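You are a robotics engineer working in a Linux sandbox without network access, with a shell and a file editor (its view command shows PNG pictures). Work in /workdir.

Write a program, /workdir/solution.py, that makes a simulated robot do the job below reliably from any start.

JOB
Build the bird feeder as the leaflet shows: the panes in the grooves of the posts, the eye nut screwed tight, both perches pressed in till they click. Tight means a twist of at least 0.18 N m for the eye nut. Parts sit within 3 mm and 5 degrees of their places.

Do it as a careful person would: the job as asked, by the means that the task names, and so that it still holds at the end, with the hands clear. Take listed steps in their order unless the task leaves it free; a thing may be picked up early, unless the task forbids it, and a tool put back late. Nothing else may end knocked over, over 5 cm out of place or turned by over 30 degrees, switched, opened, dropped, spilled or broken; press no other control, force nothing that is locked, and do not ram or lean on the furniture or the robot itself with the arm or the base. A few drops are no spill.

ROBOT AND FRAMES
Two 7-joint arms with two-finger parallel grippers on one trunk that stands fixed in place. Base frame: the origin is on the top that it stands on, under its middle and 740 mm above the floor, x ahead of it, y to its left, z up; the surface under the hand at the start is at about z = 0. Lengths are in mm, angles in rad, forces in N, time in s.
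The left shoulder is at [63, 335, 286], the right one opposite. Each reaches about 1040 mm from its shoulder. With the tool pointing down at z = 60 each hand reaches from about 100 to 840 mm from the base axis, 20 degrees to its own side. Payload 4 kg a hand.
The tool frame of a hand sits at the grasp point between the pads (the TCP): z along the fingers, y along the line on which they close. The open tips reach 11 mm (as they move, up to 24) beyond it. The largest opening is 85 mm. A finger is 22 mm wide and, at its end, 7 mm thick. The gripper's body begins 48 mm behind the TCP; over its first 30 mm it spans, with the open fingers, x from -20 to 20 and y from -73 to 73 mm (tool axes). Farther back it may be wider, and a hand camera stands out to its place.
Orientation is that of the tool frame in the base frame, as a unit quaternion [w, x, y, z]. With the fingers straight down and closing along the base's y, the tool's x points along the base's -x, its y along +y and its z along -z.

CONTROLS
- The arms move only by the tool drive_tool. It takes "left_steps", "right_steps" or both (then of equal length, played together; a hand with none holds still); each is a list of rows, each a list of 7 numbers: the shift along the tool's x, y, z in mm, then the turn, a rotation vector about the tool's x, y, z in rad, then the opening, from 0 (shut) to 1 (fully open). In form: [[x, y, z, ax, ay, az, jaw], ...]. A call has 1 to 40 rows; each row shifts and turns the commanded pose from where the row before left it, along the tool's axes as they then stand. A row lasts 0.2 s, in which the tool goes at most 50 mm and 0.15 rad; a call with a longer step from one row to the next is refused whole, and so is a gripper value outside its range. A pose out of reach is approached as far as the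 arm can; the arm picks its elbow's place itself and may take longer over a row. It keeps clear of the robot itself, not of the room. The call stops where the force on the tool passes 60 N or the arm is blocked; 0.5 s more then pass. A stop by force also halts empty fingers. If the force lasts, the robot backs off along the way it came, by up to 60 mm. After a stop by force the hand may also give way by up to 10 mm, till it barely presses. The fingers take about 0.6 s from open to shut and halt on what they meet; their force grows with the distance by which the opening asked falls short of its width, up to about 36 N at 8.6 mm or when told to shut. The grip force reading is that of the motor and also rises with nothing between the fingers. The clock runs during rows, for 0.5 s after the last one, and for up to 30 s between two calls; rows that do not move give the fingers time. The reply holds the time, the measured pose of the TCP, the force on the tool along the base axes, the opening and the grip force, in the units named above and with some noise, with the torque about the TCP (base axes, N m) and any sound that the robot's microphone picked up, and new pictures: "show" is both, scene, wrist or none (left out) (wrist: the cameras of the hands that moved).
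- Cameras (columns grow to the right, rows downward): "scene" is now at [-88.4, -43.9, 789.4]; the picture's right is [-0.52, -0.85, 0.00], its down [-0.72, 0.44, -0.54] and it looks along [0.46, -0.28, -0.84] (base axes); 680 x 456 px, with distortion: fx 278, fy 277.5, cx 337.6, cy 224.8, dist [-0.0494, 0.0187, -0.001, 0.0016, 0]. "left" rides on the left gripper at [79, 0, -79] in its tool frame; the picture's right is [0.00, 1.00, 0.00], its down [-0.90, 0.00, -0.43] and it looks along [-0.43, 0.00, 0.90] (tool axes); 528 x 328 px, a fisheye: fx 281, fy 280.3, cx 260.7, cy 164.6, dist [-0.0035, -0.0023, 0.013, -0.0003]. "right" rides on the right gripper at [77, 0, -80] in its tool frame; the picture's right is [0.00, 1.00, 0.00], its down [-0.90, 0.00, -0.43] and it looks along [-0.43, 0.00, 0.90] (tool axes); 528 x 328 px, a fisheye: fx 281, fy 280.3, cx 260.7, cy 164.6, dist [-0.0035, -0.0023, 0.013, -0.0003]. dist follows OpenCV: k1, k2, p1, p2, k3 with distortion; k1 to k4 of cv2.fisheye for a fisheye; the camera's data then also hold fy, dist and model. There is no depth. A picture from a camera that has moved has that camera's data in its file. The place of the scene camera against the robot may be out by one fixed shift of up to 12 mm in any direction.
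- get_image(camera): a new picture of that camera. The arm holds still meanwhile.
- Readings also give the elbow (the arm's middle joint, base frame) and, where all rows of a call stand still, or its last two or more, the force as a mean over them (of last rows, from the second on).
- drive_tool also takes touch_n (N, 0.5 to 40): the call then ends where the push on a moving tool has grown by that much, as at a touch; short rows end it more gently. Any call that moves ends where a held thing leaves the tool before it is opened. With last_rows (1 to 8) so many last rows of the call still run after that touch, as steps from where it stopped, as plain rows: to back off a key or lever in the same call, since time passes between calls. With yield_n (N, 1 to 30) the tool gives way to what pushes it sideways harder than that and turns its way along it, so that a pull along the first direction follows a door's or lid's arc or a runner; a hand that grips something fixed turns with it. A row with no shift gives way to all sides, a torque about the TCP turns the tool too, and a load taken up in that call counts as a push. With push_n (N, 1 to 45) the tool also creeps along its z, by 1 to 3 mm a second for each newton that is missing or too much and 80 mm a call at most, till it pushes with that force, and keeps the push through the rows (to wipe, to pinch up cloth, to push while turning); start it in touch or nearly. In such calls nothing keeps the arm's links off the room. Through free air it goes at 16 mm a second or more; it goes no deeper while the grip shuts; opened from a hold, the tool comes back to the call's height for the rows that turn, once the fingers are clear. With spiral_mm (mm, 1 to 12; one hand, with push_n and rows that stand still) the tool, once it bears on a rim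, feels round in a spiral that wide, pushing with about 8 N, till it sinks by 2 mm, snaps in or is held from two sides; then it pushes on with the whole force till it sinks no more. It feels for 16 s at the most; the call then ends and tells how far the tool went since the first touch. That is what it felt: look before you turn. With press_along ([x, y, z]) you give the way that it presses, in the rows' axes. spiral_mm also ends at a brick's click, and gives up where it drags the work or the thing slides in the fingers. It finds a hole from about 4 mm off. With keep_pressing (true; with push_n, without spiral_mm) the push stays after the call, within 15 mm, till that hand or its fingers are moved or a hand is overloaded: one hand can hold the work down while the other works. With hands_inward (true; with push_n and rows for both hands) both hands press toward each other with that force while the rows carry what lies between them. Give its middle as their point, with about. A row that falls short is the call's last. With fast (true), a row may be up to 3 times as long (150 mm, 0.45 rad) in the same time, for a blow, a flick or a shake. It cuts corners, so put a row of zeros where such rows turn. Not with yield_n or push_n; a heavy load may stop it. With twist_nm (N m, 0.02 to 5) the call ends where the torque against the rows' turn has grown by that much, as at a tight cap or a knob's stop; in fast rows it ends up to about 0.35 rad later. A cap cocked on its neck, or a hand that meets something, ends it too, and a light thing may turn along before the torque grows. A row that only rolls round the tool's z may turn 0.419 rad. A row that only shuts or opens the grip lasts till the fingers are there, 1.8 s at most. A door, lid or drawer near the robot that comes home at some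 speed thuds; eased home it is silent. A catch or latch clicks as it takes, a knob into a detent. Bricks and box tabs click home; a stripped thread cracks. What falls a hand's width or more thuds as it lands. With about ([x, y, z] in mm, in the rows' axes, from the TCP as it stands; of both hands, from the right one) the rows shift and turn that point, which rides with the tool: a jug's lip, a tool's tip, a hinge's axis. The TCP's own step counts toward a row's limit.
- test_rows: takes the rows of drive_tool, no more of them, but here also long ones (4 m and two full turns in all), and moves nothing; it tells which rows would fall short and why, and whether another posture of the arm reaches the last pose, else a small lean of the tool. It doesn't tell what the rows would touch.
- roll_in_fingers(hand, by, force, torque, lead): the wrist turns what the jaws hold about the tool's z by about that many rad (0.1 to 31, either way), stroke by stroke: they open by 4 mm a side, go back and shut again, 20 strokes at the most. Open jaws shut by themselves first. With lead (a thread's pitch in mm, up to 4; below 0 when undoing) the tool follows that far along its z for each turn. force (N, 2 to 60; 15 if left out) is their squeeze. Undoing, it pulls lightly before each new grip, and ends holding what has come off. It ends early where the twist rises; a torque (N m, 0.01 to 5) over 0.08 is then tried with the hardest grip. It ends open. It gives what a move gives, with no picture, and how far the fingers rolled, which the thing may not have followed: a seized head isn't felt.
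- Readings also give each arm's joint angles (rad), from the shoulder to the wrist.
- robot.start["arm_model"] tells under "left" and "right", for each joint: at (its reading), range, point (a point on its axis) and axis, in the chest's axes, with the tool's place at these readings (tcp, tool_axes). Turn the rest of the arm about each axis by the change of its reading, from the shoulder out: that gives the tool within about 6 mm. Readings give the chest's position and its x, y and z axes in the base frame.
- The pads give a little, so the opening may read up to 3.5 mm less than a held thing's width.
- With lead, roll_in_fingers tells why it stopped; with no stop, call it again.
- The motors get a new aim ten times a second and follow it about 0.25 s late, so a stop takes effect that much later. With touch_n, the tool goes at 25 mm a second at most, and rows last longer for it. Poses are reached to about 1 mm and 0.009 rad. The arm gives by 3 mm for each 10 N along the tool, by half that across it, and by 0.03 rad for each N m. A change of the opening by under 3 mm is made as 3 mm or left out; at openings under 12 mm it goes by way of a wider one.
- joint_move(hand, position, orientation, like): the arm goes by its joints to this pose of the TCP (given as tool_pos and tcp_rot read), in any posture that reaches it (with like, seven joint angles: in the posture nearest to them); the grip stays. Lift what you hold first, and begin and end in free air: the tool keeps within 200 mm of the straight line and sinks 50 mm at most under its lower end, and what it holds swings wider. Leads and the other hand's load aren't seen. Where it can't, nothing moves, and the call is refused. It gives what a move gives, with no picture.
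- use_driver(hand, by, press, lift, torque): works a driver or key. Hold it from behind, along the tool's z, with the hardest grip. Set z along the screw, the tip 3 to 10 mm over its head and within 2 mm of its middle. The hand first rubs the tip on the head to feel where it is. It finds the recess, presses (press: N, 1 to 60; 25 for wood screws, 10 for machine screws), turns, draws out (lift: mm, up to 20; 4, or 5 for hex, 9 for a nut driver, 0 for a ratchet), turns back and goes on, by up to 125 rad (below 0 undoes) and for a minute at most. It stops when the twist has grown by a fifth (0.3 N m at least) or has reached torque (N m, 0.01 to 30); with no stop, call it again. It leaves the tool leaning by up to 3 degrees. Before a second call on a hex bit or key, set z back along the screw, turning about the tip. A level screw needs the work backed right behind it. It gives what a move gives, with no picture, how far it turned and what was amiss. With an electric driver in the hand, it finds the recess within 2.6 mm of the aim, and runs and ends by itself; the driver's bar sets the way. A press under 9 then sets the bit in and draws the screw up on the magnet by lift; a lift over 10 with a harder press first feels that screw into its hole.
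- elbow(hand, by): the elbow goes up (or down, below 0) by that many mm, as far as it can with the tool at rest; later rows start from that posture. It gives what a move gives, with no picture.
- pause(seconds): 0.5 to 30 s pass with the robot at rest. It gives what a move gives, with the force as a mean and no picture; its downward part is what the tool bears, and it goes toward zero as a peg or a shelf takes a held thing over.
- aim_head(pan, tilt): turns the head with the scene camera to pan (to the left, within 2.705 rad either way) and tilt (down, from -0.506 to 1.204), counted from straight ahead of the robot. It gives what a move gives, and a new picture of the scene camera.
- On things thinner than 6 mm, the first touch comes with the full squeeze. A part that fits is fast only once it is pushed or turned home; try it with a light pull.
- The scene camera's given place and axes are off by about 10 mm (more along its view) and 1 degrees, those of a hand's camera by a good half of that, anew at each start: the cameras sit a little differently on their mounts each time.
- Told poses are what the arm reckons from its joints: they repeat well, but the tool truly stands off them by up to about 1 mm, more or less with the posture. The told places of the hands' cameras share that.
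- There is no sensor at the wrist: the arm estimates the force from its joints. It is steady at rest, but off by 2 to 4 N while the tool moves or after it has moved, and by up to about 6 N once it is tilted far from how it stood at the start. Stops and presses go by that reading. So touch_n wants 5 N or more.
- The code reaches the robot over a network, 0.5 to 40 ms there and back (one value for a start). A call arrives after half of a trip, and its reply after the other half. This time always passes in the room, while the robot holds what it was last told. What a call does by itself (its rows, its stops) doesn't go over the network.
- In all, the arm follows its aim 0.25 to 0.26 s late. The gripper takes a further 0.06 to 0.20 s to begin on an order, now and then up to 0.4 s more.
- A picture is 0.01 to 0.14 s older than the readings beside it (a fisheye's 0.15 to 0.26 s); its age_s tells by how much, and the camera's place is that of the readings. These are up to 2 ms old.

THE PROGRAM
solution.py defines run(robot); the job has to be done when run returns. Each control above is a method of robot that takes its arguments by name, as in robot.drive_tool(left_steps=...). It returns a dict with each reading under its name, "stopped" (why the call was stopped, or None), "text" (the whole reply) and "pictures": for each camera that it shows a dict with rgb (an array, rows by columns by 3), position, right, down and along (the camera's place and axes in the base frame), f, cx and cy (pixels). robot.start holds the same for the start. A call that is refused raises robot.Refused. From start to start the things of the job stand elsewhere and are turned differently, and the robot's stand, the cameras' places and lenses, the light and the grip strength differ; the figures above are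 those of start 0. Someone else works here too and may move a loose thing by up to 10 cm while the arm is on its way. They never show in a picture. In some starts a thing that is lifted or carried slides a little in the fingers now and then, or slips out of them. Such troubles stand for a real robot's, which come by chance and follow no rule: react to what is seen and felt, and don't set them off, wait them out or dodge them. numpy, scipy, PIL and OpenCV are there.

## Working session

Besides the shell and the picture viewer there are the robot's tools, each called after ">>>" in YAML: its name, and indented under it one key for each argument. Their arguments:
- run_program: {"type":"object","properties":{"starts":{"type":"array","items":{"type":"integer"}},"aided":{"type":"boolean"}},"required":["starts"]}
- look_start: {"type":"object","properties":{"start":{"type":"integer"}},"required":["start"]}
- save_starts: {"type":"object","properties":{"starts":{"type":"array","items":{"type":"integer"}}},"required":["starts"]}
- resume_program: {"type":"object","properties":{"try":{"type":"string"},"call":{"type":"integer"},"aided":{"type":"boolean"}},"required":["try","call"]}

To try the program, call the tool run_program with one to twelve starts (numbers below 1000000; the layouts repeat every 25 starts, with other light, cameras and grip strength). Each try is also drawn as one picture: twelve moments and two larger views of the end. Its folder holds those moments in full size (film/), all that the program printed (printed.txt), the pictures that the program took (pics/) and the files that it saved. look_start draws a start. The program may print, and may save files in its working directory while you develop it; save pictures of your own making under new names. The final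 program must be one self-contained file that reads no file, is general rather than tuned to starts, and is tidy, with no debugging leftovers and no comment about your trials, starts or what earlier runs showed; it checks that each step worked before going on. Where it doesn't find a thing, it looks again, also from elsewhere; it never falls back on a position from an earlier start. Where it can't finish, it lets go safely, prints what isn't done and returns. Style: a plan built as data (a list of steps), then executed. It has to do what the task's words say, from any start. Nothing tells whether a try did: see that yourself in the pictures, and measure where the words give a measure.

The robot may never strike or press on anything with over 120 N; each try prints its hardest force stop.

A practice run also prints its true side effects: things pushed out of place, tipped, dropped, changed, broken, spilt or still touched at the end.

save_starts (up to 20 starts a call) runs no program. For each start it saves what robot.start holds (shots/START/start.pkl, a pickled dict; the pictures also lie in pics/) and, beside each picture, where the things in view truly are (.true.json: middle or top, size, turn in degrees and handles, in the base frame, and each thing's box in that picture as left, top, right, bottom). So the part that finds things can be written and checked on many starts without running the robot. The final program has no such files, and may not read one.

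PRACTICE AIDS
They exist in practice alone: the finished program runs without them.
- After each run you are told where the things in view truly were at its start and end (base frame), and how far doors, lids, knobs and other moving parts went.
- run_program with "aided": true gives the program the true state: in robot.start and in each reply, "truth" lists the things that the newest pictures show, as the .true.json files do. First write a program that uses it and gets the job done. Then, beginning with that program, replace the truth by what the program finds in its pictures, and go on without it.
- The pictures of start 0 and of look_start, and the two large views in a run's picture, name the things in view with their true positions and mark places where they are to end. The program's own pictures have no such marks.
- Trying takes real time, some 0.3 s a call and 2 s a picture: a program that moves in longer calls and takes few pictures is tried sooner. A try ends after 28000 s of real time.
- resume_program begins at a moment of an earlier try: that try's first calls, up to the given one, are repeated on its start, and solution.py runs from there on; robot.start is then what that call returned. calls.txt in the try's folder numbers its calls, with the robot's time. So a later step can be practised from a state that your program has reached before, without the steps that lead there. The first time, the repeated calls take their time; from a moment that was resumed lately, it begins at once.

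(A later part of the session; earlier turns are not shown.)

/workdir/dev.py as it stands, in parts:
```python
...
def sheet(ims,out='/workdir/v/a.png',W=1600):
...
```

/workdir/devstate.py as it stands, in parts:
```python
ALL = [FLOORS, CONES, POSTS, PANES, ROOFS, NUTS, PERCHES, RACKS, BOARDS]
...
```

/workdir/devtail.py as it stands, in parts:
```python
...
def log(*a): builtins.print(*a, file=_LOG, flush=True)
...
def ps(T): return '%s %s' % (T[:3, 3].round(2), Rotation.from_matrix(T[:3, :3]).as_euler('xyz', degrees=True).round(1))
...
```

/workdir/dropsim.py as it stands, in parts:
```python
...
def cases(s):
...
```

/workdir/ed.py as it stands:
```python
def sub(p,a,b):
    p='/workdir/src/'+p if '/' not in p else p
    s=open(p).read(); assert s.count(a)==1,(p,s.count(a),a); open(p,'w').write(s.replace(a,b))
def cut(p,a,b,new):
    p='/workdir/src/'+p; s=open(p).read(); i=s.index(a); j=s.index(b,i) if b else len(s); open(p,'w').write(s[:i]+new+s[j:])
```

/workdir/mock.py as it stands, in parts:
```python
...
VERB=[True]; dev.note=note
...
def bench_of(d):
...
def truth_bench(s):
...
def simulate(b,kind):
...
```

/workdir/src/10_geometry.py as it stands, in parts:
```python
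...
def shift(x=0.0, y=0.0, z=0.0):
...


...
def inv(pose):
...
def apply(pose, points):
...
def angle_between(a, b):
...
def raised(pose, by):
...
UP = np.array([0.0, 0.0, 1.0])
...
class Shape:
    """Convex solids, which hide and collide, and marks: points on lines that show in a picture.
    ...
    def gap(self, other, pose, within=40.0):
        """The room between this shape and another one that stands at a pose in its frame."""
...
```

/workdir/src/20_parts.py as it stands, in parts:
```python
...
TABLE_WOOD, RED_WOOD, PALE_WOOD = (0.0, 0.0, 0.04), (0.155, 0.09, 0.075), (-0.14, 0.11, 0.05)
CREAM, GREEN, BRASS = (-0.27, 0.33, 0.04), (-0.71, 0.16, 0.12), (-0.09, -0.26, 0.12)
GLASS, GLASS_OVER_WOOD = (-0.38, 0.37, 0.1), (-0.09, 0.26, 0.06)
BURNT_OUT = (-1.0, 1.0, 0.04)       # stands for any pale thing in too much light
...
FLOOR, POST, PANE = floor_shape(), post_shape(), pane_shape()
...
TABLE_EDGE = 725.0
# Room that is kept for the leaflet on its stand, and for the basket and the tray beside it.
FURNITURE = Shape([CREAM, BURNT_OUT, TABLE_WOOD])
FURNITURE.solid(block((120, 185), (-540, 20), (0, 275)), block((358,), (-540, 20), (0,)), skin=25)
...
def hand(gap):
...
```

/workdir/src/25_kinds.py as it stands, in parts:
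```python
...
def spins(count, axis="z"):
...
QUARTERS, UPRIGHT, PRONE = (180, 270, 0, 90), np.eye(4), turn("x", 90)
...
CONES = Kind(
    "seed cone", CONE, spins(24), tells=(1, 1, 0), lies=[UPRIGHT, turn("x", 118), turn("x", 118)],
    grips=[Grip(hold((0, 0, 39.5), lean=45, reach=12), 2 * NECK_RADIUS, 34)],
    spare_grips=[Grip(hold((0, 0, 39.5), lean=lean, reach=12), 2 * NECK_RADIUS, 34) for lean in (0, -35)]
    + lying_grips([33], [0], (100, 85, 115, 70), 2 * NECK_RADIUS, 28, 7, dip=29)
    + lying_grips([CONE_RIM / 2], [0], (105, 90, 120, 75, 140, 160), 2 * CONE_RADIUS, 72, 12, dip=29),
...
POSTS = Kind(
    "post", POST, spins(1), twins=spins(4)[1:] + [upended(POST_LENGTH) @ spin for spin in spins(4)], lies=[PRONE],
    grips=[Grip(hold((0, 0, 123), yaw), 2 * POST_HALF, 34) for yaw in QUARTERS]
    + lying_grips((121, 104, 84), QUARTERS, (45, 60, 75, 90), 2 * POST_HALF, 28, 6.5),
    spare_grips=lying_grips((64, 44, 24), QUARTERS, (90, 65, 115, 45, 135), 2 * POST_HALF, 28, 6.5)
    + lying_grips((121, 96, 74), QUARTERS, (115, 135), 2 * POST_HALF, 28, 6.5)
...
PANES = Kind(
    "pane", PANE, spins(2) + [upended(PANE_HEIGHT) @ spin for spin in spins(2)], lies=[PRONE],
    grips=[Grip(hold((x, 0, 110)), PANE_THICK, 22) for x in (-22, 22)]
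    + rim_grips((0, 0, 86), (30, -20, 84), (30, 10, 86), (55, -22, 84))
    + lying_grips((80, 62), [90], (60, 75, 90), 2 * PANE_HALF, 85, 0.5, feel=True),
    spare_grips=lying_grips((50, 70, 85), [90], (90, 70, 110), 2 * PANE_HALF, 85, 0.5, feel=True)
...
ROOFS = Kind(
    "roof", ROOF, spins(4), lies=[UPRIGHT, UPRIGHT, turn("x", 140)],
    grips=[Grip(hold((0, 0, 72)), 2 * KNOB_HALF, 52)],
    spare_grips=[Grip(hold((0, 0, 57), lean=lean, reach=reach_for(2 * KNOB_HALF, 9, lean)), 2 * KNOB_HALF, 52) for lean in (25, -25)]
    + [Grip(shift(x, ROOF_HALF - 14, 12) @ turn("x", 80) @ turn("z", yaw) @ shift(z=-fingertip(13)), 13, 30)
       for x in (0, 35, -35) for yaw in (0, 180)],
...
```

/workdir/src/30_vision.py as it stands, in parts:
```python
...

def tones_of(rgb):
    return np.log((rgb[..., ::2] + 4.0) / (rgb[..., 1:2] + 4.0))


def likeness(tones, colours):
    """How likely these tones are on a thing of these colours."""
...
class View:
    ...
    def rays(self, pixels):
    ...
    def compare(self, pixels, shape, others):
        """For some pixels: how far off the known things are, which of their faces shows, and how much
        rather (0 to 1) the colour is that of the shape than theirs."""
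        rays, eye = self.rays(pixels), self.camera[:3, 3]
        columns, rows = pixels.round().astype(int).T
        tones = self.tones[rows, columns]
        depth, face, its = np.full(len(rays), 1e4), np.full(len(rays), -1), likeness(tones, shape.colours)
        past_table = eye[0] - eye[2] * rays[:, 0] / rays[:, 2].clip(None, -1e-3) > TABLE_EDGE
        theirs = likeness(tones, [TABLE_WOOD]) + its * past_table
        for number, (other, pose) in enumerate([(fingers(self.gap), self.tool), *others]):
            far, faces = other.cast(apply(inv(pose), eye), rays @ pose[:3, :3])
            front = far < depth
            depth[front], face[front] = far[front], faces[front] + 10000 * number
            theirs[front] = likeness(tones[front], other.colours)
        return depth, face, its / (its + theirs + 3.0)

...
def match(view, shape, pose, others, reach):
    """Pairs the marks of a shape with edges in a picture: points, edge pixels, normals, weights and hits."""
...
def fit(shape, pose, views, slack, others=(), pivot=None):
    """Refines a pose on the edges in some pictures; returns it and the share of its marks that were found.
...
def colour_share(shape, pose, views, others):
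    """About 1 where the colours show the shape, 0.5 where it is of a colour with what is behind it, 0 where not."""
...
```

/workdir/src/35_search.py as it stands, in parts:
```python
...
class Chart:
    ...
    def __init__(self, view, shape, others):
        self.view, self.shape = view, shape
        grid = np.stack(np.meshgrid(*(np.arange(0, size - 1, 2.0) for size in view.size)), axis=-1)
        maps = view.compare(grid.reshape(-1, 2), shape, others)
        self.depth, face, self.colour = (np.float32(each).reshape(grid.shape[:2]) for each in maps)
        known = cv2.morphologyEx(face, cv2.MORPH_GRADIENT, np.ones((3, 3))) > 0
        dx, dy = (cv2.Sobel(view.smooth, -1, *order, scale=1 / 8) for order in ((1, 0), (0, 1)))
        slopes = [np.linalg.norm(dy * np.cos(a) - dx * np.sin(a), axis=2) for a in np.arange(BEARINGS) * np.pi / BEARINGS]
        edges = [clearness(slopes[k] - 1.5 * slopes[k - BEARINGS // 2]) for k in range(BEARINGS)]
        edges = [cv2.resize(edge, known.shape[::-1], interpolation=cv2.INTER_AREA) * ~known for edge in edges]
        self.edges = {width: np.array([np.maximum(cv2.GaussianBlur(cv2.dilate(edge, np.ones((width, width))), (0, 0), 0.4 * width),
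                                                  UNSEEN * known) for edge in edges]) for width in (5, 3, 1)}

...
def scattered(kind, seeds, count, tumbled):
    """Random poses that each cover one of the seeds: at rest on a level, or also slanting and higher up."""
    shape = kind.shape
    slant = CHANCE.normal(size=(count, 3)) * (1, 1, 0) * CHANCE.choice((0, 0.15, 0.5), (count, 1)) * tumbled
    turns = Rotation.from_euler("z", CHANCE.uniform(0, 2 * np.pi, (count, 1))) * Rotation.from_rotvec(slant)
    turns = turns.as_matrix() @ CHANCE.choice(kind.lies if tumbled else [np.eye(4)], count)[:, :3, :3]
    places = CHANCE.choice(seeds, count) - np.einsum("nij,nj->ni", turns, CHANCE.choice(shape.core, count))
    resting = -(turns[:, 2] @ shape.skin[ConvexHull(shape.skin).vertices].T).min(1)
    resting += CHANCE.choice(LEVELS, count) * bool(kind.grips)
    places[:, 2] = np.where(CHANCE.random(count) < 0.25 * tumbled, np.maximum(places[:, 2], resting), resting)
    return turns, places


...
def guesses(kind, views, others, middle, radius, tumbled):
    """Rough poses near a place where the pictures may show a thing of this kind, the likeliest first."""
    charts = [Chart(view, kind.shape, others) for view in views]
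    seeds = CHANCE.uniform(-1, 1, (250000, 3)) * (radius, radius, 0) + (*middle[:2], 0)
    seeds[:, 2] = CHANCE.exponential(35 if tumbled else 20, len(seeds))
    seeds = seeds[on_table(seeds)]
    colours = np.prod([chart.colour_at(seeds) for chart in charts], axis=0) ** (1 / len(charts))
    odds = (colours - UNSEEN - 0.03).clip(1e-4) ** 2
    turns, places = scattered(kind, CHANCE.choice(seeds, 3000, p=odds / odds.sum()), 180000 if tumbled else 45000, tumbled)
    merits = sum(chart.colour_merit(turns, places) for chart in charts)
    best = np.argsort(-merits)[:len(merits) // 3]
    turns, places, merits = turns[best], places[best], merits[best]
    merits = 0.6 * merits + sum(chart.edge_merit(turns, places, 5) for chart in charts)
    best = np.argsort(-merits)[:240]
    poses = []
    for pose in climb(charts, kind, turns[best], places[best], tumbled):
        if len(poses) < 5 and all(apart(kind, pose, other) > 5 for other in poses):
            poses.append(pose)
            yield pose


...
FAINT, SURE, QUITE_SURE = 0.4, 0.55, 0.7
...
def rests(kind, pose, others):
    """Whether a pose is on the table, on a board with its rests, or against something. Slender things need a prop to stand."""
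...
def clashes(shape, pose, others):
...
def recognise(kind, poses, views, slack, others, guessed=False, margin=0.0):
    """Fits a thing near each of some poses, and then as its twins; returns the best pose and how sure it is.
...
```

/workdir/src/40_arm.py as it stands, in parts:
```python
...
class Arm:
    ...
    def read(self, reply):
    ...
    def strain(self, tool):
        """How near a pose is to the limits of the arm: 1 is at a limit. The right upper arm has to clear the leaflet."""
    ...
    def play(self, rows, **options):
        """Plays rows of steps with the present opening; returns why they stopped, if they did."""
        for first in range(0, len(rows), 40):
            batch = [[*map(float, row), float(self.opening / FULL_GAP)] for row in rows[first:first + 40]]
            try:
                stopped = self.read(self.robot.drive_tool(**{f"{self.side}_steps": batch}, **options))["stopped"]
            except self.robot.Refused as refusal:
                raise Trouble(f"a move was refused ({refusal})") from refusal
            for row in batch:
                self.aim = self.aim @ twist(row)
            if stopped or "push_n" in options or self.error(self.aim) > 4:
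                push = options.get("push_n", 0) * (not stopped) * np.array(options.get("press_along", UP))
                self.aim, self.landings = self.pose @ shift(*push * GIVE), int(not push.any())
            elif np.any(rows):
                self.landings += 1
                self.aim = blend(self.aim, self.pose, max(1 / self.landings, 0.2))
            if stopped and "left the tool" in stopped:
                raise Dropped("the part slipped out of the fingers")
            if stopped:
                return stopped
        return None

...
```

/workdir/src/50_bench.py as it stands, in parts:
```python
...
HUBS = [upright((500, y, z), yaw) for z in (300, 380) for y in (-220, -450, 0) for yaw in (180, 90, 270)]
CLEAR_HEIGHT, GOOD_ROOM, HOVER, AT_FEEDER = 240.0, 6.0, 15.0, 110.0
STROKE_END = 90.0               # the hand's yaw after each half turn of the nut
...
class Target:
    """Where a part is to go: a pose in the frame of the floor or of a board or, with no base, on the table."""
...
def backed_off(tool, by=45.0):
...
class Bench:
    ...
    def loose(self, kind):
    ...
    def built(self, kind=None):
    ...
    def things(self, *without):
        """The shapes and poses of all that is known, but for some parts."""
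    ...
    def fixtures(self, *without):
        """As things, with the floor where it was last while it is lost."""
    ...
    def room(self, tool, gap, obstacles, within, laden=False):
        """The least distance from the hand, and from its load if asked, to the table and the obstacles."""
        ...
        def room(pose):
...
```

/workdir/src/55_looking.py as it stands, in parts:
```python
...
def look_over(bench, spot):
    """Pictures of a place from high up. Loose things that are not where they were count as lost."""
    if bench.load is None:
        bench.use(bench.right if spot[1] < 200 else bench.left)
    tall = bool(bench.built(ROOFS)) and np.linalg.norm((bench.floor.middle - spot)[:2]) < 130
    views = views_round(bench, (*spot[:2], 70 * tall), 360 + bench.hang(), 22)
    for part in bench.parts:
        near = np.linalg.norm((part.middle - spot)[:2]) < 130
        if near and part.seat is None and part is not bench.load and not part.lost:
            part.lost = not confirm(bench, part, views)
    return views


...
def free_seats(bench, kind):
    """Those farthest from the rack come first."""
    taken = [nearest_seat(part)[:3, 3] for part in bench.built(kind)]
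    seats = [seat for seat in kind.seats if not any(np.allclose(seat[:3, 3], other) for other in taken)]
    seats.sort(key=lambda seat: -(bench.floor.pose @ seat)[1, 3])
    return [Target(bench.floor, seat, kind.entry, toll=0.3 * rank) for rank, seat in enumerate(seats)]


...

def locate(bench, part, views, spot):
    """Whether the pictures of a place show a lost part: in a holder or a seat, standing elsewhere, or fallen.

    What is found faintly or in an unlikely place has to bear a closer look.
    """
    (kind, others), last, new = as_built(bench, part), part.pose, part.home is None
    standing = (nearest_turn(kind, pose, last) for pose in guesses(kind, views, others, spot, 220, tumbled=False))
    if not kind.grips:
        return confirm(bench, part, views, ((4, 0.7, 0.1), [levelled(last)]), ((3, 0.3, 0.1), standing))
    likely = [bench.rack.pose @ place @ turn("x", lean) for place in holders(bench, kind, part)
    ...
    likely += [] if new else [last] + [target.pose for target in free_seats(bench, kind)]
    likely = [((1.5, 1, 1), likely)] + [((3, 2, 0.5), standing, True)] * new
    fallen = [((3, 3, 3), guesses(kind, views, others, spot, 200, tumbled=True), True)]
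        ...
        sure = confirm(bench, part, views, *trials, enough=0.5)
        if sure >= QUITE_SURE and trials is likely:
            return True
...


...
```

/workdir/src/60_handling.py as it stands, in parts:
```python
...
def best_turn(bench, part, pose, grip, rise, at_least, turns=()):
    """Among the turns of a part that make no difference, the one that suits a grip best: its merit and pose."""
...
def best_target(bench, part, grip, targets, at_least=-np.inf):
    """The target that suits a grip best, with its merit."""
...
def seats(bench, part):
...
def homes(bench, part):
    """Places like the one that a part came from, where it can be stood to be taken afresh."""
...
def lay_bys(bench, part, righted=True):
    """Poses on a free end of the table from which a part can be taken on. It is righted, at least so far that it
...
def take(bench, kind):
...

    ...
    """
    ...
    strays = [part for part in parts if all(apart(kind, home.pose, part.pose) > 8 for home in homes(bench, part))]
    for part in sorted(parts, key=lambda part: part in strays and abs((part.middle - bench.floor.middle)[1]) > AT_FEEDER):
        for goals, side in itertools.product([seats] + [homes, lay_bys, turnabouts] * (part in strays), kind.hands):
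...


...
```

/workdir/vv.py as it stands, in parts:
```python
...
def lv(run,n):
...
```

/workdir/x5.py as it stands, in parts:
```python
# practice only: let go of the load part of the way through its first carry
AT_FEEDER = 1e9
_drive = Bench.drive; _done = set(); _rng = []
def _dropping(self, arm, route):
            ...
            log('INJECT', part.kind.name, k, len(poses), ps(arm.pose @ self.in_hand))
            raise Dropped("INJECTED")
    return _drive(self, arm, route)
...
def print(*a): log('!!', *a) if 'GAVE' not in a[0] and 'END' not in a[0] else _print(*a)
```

View /workdir/v/a.png

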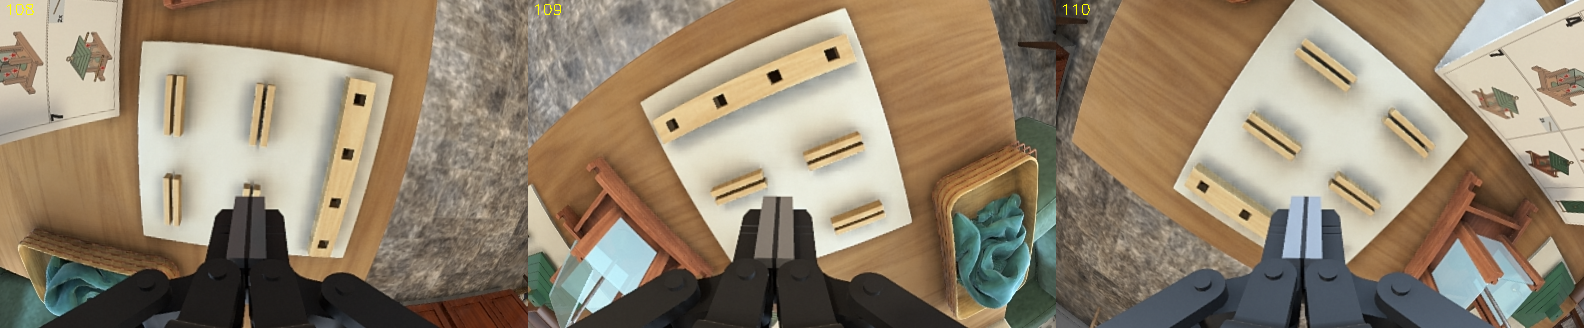

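```bash
cd /workdir && cat > /tmp/t.py <<'E'
import sys; sys.path.insert(0,'/workdir')
from mock import *
import re
V=[lv('025_start4',n) for n in (96,97,98)]; b=bench_of(V[-1].d); p=[p for p in b.loose(PANES)][0]; O=b.things(p)
print([t for t in V[0].d['truth'] if t['name']=='feeder pane' and t['centre'][2]>100])
for k in range(2):
  for g in guesses(PANES,V,O,p.middle,200,True):
    Q,sh=fit(PANE,g,V,(3,3,3,3,3,3),O,shift(*apply(g,(0,0,50)))); print(apply(Q,(0,0,50)).round(),ps(Q)[-26:],round(sh,2),round(colour_share(PANE,Q,V,O),2),rests(PANES,Q,O),clashes(PANE,Q,O))
sheet([raw(v,2)[60:460,280:780] for v in V])
# absent panes in inspect views
for run in ('023_start1','023_start7','025_start4','025_start5'):
    o=[]
    L=open('runs/%s/log.txt'%run).read().split('\n')
    for l,l2 in zip(L,L[1:]):
        m=re.match(r'\s+seen (pane|post) v(\[.*?\]) (\S+)',l)
        if m and 'inspected' in l2:
            V=[lv(run,n) for n in eval(m.group(2))]; b=bench_of(V[-1].d)
            if len(b.built(POSTS))==4: o.append((m.group(1)[:2]+m.group(3),[round(float(recognise(PANES,[t.pose],V,(1.5,1.5,.5),b.things())[1]),2) for t in free_seats(b,PANES)]))
    print(o)
E
python3 /tmp/t.py
```

```text
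[{'name': 'feeder pane', 'centre': [535.0, -207.0, 144.0], 'size': [81.0, 3.0, 100.0], 'yaw': -115.0, 'tilt': 53, 'foot_top_z': [89.0, 199.0]}]
[ 357. -194.   48.] rpy [ 61.78 -63.3   35.7 ] 0.78 0.29 True True
[ 776. -164.   17.] 5] rpy [73.17 -7.59 94.36] 0.78 0.48 True False
[ 744. -210.  -17.] rpy [ 68.15  49.59 -29.29] 0.57 0.47 False False
[ 723. -234.   42.]  [  41.99  -75.8  -125.76] 0.53 0.43 False False
[ 769. -198.  -27.] rpy [ 54.1   13.17 -82.22] 0.64 0.48 False False
[ 747. -194.  -20.] rpy [ 67.3   49.01 -30.06] 0.63 0.48 False False
[ 744. -213.  -15.] rpy [130.09  36.22  55.32] 0.55 0.47 False False
[ 723. -234.   39.]  [  50.44  -73.21 -134.79] 0.57 0.41 False False
[ 749. -183.  -21.]  [  76.16  -50.06 -160.87] 0.68 0.48 False False
[ 770. -205.   29.] rpy [127.27   0.41 -89.99] 0.68 0.48 False False
[('po0.79', [0.08, 0.01, 0.1, 0.04]), ('pa1.00', [0.01, 0.12, 0.05]), ('pa1.00', [0.07, 0.05]), ('pa0.98', [0.01]), ('pa1.00', [])]
[('po0.80', [0.12, 0.08, 0.21, 0.11]), ('pa0.90', [0.0, 0.17, 0.13]), ('pa0.91', [0.17, 0.1]), ('pa0.91', [0.01]), ('pa1.00', [])]
[('po0.85', [0.08, 0.0, 0.03, 0.06]), ('pa1.00', [0.0, 0.09, 0.01]), ('pa1.00', [0.0, 0.08]), ('pa1.00', [0.0])]
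[('po0.86', [0.05, 0.01, 0.06, 0.02]), ('pa1.00', [0.01, 0.1, 0.03]), ('pa0.90', [0.0, 0.23]), ('pa0.99', [0.17])]
```

View /workdir/v/a.png

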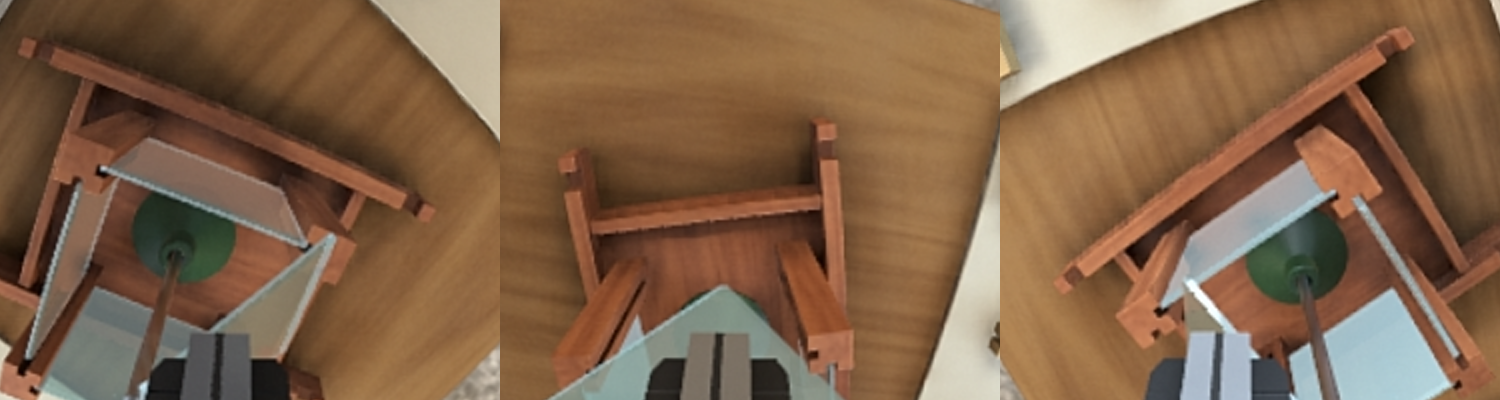

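```bash
cd /workdir && cat > why.py <<'E'
from mock import *
VERB[0]=False
def why(b,part,tool,g):
    tool=backed_off(tool,2.0*g.feel); O=b.fixtures(part); N={id(p.kind.shape):p.kind.name[:5] for p in b.parts}
    w=min([((hand(gap).skin@tool[2,:3]).min()+tool[2,3],'table') for gap in (g.opening,g.width)]+[(hand(gap).gap(o,inv(tool)@P,20),N.get(id(o),'furn')) for o,P in O for gap in (g.opening,g.width)])
    return 's%.2f %s%.1f'%(b.arm.strain(tool),w[1],w[0])
def reasons(b,part,goals=None,lim=-.3):
    kind=part.kind; out=[]; T_=goals and goals(b,part)
    for i,g in enumerate([*kind.grips,*kind.spare_grips]):
        Ts=[T for T in (part.pose@s@g.pose for s in kind.turns) if T[2,2]<lim]
        if not Ts: continue
        here,pose=best_turn(b,part,part.pose,g,30.,-np.inf)
        T=max(Ts,key=lambda T:b.room(T,g.opening,b.fixtures(part),9)-50*(b.arm.strain(T)>.95)) if pose is None else pose@g.pose
        out.append('%d:%.0f°%s'%(i,angle_between(T[:3,2],-UP),' OK%.1f>%.1f'%(here,best_target(b,part,g,T_)[0] if goals else 0) if pose is not None else ' '+why(b,part,T,g)))
    return ' | '.join(out)
if __name__=='__main__':
    b=bench_of(lv(sys.argv[1],int(sys.argv[2])).d); part=[p for p in b.parts if p.kind.grips and p.seat is None and p.kind.name.endswith(sys.argv[3])]
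    part=min(part,key=lambda p:abs(p.pose[2,2])); part.lost=False; print(reasons(b,part))
E
python3 why.py 025_start5 92 pane; python3 vv.py 025_start5 1 89o 90 91
```

```text
10:34° s0.93 table2.5 | 11:34° OK-0.8>0.0 | 12:34° s0.93 table2.5 | 13:34° OK-1.5>0.0 | 14:23° OK2.2>0.0 | 15:23° OK1.6>0.0 | 16:23° OK-0.3>0.0 | 17:23° OK-0.8>0.0 | 18:20° OK1.9>0.0 | 19:20° OK1.2>0.0 | 20:20° OK-0.3>0.0 | 21:20° OK0.4>0.0 | 22:20° OK0.8>0.0 | 23:20° OK1.5>0.0 | 24:20° OK2.0>0.0 | 25:20° OK0.8>0.0 | 26:20° OK0.1>0.0 | 27:20° OK-0.1>0.0 | 28:26° OK1.0>0.0 | 29:26° OK1.7>0.0 | 30:26° OK1.8>0.0 | 31:26° OK-1.5>0.0 | 32:26° OK-0.9>0.0 | 33:26° OK-0.4>0.0 | 34:26° OK-1.5>0.0 | 35:29° OK1.6>0.0 | 36:29° OK2.1>0.0 | 37:26° OK1.0>0.0 | 38:29° OK0.6>0.0 | 39:29° OK1.0>0.0 | 40:70° s0.80 furn-21.4 | 41:70° s0.80 furn-21.4 | 42:70° s0.90 board-13.0 | 43:70° s0.90 board-13.0
```

View /workdir/v/a.png

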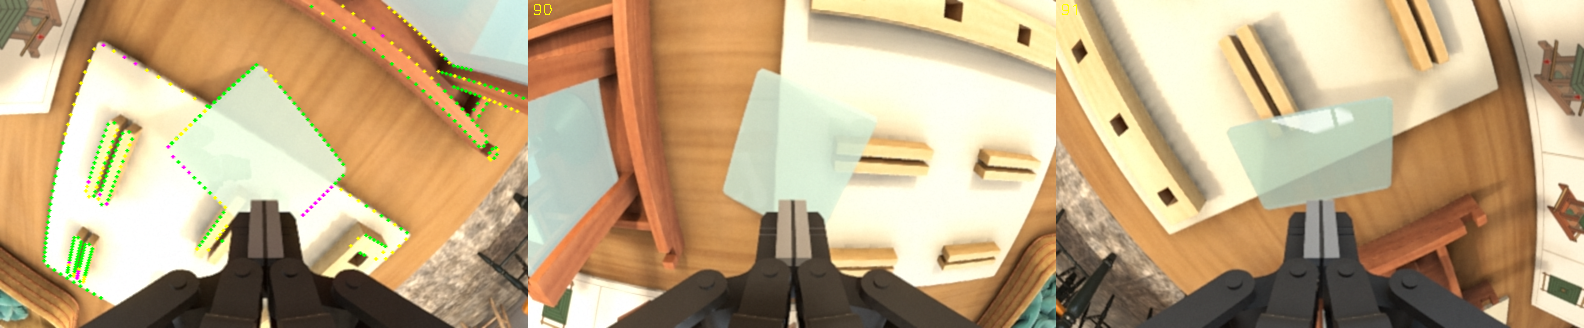

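```bash
cd /workdir && cat > /tmp/t.py <<'E'
import sys; sys.path.insert(0,'/workdir')
from why import *
b=bench_of(lv('025_start5',92).d); part=b.loose(PANES)[0]; part.lost=False
print(len(homes(b,part)),len(lay_bys(b,part)),len(seats(b,part)))
for i in (10,11,12,14,16,18,20):
    g=PANES.grips[i]
    print(i,round(angle_between(g.pose[:3,2],-UP)),[why(b,part,t.pose@s@g.pose,g) for t in homes(b,part) for s in spins(2)],[why(b,part,raised(t.pose,48)@s@g.pose,g) for t in seats(b,part) for s in spins(2)])
E
python3 /tmp/t.py
```

```text
4 0 1
10 60 ['s1.24 furn-30.8', 's1.30 board20.0', 's1.87 furn-63.4', 's1.15 board20.0', 's1.03 furn-18.3', 's2.06 board20.0', 's1.44 furn-33.8', 's2.06 board20.0'] ['s1.74 floor0.0', 's1.56 furn-6.8']
11 60 ['s1.21 furn-30.8', 's1.38 board20.0', 's1.83 furn-68.0', 's1.22 board20.0', 's1.02 furn-24.7', 's2.12 board20.0', 's1.41 furn-43.4', 's2.12 board20.0'] ['s1.69 pane-2.8', 's1.57 furn-21.9']
12 60 ['s1.30 board20.0', 's1.24 furn-30.7', 's1.15 board20.0', 's1.87 furn-62.7', 's2.06 board20.0', 's0.96 furn-18.3', 's2.06 board20.0', 's1.44 furn-33.8'] ['s1.56 furn-6.8', 's1.74 floor0.6']
14 75 ['s1.13 furn-30.8', 's1.93 board18.3', 's2.72 furn-81.9', 's1.65 board18.3', 's0.96 furn-31.4', 's2.28 board16.6', 's1.39 furn-73.2', 's2.28 board16.6'] ['s2.22 post5.6', 's1.66 furn-53.7']
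16 75 ['s1.93 board6.5', 's1.13 furn-30.8', 's1.65 board6.5', 's2.72 furn-81.9', 's2.28 board-1.3', 's0.93 furn-31.4', 's2.28 board-1.3', 's1.39 furn-73.5'] ['s1.66 furn-54.2', 's2.22 post5.6']
18 90 ['s0.88 furn-30.7', 's2.57 board2.2', 's3.49 furn-83.4', 's2.14 board2.2', 's1.11 furn-31.5', 's2.49 board0.2', 's1.99 furn-78.4', 's2.49 board0.2'] ['s2.43 pane3.4', 's1.60 furn-76.0']
20 90 ['s2.57 table-10.8', 's0.88 furn-30.7', 's2.14 table-10.8', 's3.49 furn-84.0', 's2.49 table-10.9', 's1.11 furn-31.5', 's2.49 table-10.9', 's1.99 furn-82.0'] ['s1.60 furn-75.4', 's2.43 pane2.9']
```

```bash
cd /workdir && cat > t15.py <<'E'
# search test on real drops: t15.py dirs
from mock import *
import re; VERB[0]=False
K={k.name:k for k in ALL}; cases=[]
for run in sys.argv[1:]:
    L=open('runs/%s/log.txt'%run).read().split('\n')
    for i,l in enumerate(L):
        if 'INJECTED' in l or 'slipped out' in l:
            m=next(filter(None,(re.match(r'\s+seen .* v(\[.*?\])',x) for x in L[i:])),None)
            if m: cases.append((run,eval(m.group(1))))
def one(c):
    V=[lv(c[0],n) for n in c[1]]; b=bench_of(V[-1].d); p=[p for p in b.parts if p.lost][0]; O=b.things(p); out=[]
    T=[t for v in V for t in v.d['truth'] if t['name'].endswith(p.kind.name) and all(np.linalg.norm(t['centre']-q.middle)>8 for q in b.parts if q is not p and q.kind is p.kind)]
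    if not T: return '%s %s %s not in view'%(*c,p.kind.name)
    spot=np.clip(p.middle,(430,-700,0),(620,300,0)); t=time.time()
    for k in range(3):
        Q,s=recognise(p.kind,guesses(p.kind,V,O,spot,200,True),V,(3,3,3),O,True)
        out.append('-' if Q is None else '%.2f/%.0f'%(s,np.linalg.norm(replace(p,pose=Q).middle-T[0]['centre'])))
    return '%s %d %s %s %s %s %.0fs'%(c[0],c[1][0],p.kind.name,T[0]['centre'],T[0].get('tilt'),' '.join(out),(time.time()-t)/3)
from multiprocessing import Pool
print('\n'.join(Pool(2).map(one,cases,1)))
E
export OMP_NUM_THREADS=1; python3 t15.py 025_start4 025_start5 020_start4 020_start1 > /tmp/a.txt; cat > /tmp/e.py <<'E'
import sys; sys.path.insert(0,'/workdir')
from ed import *
sub('55_looking.py','''    """Those farthest from the rack come first."""''','''    """Those farthest from the rack come first. The nearest is the easiest to get at, so it is saved for last."""''')
sub('55_looking.py','''    return [Target(bench.floor, seat, kind.entry, toll=0.3 * rank) for rank, seat in enumerate(seats)]''','''    return [Target(bench.floor, seat, kind.entry, toll=0.3 * rank + 3 * (kind.slender and 0 < rank == len(seats) - 1))
            for rank, seat in enumerate(seats)]''')
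sub('55_looking.py','''    likely = [((1.5, 1, 1), likely)] +''','''    likely = [pose for pose in likely if np.linalg.norm(pose[:2, 3] - spot[:2]) < 220]
    likely = [((1.5, 1, 1), likely)] +''')
sub('55_looking.py','if sure >= QUITE_SURE and trials is likely:','if sure >= QUITE_SURE and trials is likely and not at_feeder(bench, part):')
sub('55_looking.py','def locate(','''def at_feeder(bench, part):
    return np.all(np.abs(apply(inv(bench.floor.pose), part.middle)[:2]) < (150, 105))


def locate(''')
sub('55_looking.py','What is found faintly or in an unlikely place has','What is found faintly, in an unlikely place or at the feeder has')
sub('60_handling.py','abs((part.middle - bench.floor.middle)[1]) > AT_FEEDER','not at_feeder(bench, part)')
sub('50_bench.py',', AT_FEEDER = 240.0, 6.0, 15.0, 110.0',' = 240.0, 6.0, 15.0')
sub('/workdir/x5.py','AT_FEEDER = 1e9','at_feeder = lambda bench, part: part.home is not None')
cut('30_vision.py','''        depth, face, its = np.full''','''        for number, (other, pose)''','''        past_table = eye[0] - eye[2] * rays[:, 0] / rays[:, 2].clip(None, -1e-3) > TABLE_EDGE
        depth, face, its = np.full(len(rays), 1e4), np.where(past_table, ROOM, TABLE), likeness(tones, shape.colours)
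        theirs = likeness(tones, [TABLE_WOOD]) + 1.7 * its * past_table
''')
sub('30_vision.py','def tones_of','TABLE, ROOM = -1, -2        # what shows where no known thing does\n\n\ndef tones_of')
sub('35_search.py','known = cv2.morphologyEx(face, cv2.MORPH_GRADIENT, np.ones((3, 3))) > 0','known = (cv2.morphologyEx(face, cv2.MORPH_GRADIENT, np.ones((3, 3))) > 0) | (face == ROOM)')
sub('35_search.py','CHANCE.choice((0, 0.15, 0.5), (count, 1))','CHANCE.choice((0, 0.15, 0.5, 1.3), (count, 1))')
sub('35_search.py','180000 if tumbled','220000 if tumbled')
sub('35_search.py','exponential(35 if','exponential(45 if')
E
python3 /tmp/e.py;  python3 t15.py 025_start4 025_start5 020_start4 020_start1 | sed 's/.*\] [0-9None]* //' | paste /tmp/a.txt -
```

```text
025_start4 26 post [597.0, -356.0, 66.0] 0 0.55/9 0.82/2 0.00/32 3s	0.82/2 0.83/1 0.83/2 5s
025_start4 46 post [585.0, -511.0, 74.0] 0 0.91/4 0.91/4 0.91/4 4s	0.90/4 0.90/4 0.90/1 5s
025_start4 58 pane [524.0, -439.0, 58.0] 0 1.00/1 1.00/1 1.00/1 3s	1.00/1 1.00/3 1.00/1 4s
025_start4 62 pane [490.0, -174.0, 83.0] 2 0.83/12 1.00/3 1.00/1 4s	1.00/3 1.00/2 1.00/2 4s
025_start4 71 pane [384.0, -318.0, 43.0] 70 1.00/0 1.00/0 1.00/0 4s	1.00/0 1.00/0 1.00/0 4s
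025_start4 86 pane [475.0, -429.0, 48.0] 90 0.82/9 0.82/5 0.72/9 4s	0.95/0 0.87/4 0.95/0 4s
025_start4 96 pane [535.0, -207.0, 144.0] 53 0.00/294 0.00/248 0.00/225 4s	0.65/196 0.76/183 0.79/193 4s
025_start5 18 seed cone [629.0, -98.0, 40.0] 32 0.82/1 0.83/1 0.82/1 4s	0.82/1 0.84/1 0.82/1 4s
025_start5 48 pane [521.0, -249.0, 67.0] 14 0.98/0 0.95/1 0.96/1 4s	0.97/0 0.96/0 0.96/0 4s
025_start5 60 pane [535.0, -342.0, 7.0] 95 1.00/1 1.00/1 1.00/1 4s	1.00/1 1.00/1 1.00/1 4s
025_start5 72 pane [539.0, -409.0, 48.0] 90 0.87/0 0.65/3 0.89/0 4s	0.88/0 0.87/1 0.87/2 4s
025_start5 86 pane [512.0, -374.0, 17.0] 88 1.00/1 1.00/1 1.00/1 4s	1.00/1 1.00/1 1.00/1 4s
020_start4 55 pane [504.0, -380.0, 19.0] 77 1.00/1 1.00/1 1.00/1 4s	1.00/1 1.00/1 1.00/1 4s
020_start1 66 eye nut [508.0, -66.0, 27.0] 0 0.79/2 0.79/1 0.78/2 3s	0.79/2 0.79/2 0.79/2 4s
```

```bash
cd /workdir && export OMP_NUM_THREADS=1; cat > /tmp/e.py <<'E'
import sys; sys.path.insert(0,'/workdir')
from ed import *
sub('25_kinds.py','for spin in spins(4)], lies=[PRONE],','for spin in spins(4)],\n    lies=[PRONE, PRONE, UPRIGHT],')
sub('25_kinds.py','for spin in spins(2)], lies=[PRONE],','for spin in spins(2)], lies=[PRONE, PRONE, UPRIGHT],')
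sub('20_parts.py','Shape([CREAM, BURNT_OUT, TABLE_WOOD])','Shape([CREAM, GLASS, GLASS_OVER_WOOD, BURNT_OUT, TABLE_WOOD, RED_WOOD, PALE_WOOD, GREEN] * 2)')
sub('55_looking.py','tall = bool(bench.built(ROOFS))','tall = bool(bench.built(POSTS))')
E
python3 /tmp/e.py; python3 t15.py 025_start4 | cut -c11-; cat > /tmp/t.py <<'E'
import sys; sys.path.insert(0,'/workdir')
from why import *
def one(s):
    b=truth_bench(s); o=[simulate(b,kind)[1].replace('seat:','') for kind in [CONES]+[POSTS]*4+[PANES]*3]
    p=b.loose(PANES)[0]
    return s,' '.join(o),(seats(b,p)[0].pose-b.floor.pose)[:2,3].round(),len(lay_bys(b,p))
from multiprocessing import Pool
for r in Pool(2).map(one,S12): print(*r)
E
python3 /tmp/t.py
```

```text
 26 post [597.0, -356.0, 66.0] 0 0.83/3 0.00/26 0.82/2 4s
 46 post [585.0, -511.0, 74.0] 0 0.90/4 0.90/4 0.89/4 4s
 58 pane [524.0, -439.0, 58.0] 0 1.00/1 1.00/1 1.00/1 4s
 62 pane [490.0, -174.0, 83.0] 2 1.00/5 1.00/1 1.00/2 4s
 71 pane [384.0, -318.0, 43.0] 70 1.00/0 1.00/0 1.00/0 4s
 86 pane [475.0, -429.0, 48.0] 90 0.94/1 0.93/1 0.95/0 4s
 96 pane [535.0, -207.0, 144.0] 53 0.50/63 0.50/44 0.66/55 4s
3 r0 r0 r1 r0 r0 r0 r0 r0 [  4. -46.] 15
4 r0 r0 r1 r0 r0 r0 r0 r0 [ 12. -44.] 15
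5 r0 r0 r1 r0 r0 r0 r0 r0 [  2. -46.] 15
6 r0 r0 r1 r0 r0 r0 r0 r0 [  6. -46.] 15
7 r0 r0 r1 r0 r0 r0 r0 r0 [  4. -46.] 15
8 r0 r0 r1 r0 r0 r0 r0 r0 [ -3. -46.] 15
10 r0 r0 r1 r0 r0 r0 r0 r0 [ 11. -45.] 15
13 r0 r0 r1 r0 r0 r0 r0 r0 [-12. -44.] 15
17 r0 r0 r1 r0 r0 r0 r0 r0 [  8. -45.] 15
20 r0 r0 r1 r0 r0 r0 r0 r0 [  8. -45.] 15
22 r0 r0 r1 r0 r0 r0 r0 r0 [ -5. -46.] 15
24 r0 r0 r1 r0 r0 r0 r0 r0 [-16. -43.] 15
```

```bash
cd /workdir && ls && wc -l src/* && cat build.py
```

```text
ba0.py
ba1.py
build.py
c1.py
c2.py
c3.py
cal0.pkl
colours.pkl
delta0_L.npy
delta0_R.npy
dev.py
devstate.py
devtail.py
dims.py
drops.pkl
dropsim.py
e1.py
e2.py
e3.py
e4.py
ed.py
geo.py
lay.py
lg.sh
lib0.py
m2.py
m3.py
m4.py
m4_cone.pkl
m4_nut.pkl
m4_pane.pkl
m4_paneA.pkl
m4_perch.pkl
m4_post.pkl
m4_roof.pkl
m5.py
mock.py
mont.py
mounts12.pkl
old
pics
rd.py
runs
shots
solution.py
src
start0
t1.py
t10.py
t11.py
t12.py
t13.py
t14.py
t15.py
t2.py
t3.py
t4.py
t5.py
t6.py
t7.py
t8.py
t9.py
tr.py
v
vv.py
why.py
x1.py
x2.py
x3.py
x4.py
x5.py
x5a.py
   232 src/10_geometry.py
   190 src/20_parts.py
   127 src/25_kinds.py
   283 src/30_vision.py
   156 src/35_search.py
   147 src/40_arm.py
   209 src/50_bench.py
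   272 src/55_looking.py
   356 src/60_handling.py
   147 src/70_steps.py
    46 src/80_plan.py
  2165 total
import sys,glob,pickle,re
# usage: build.py [last|- [statefile|- [extra.py]]]   |  build.py final
s=''.join(open(f).read() for f in sorted(glob.glob('/workdir/src/[1-8]*.py')))
a=sys.argv[1:]
if a[:1]!=['final']:
    s+=open('/workdir/devtail.py').read().replace('DEVSTATE',open('/workdir/devstate.py').read())
    s+='LAST = %s\n'%(a[0] if a and a[0]!='-' else None)
    st=None
    if len(a)>1 and a[1]!='-':
        st=pickle.load(open(a[1],'rb'))['state']; print('resume at call',st['calls']); st=pickle.dumps(st)
    s+='STATE = %r\n'%st
    for f in a[2:]: s+=open(f).read()
else:
    s=re.sub(r'(?m)^ *note\(.*\)\n','',s)
    assert 'note(' not in s
compile(s,'solution.py','exec')
open('/workdir/solution.py','w').write(s)
```

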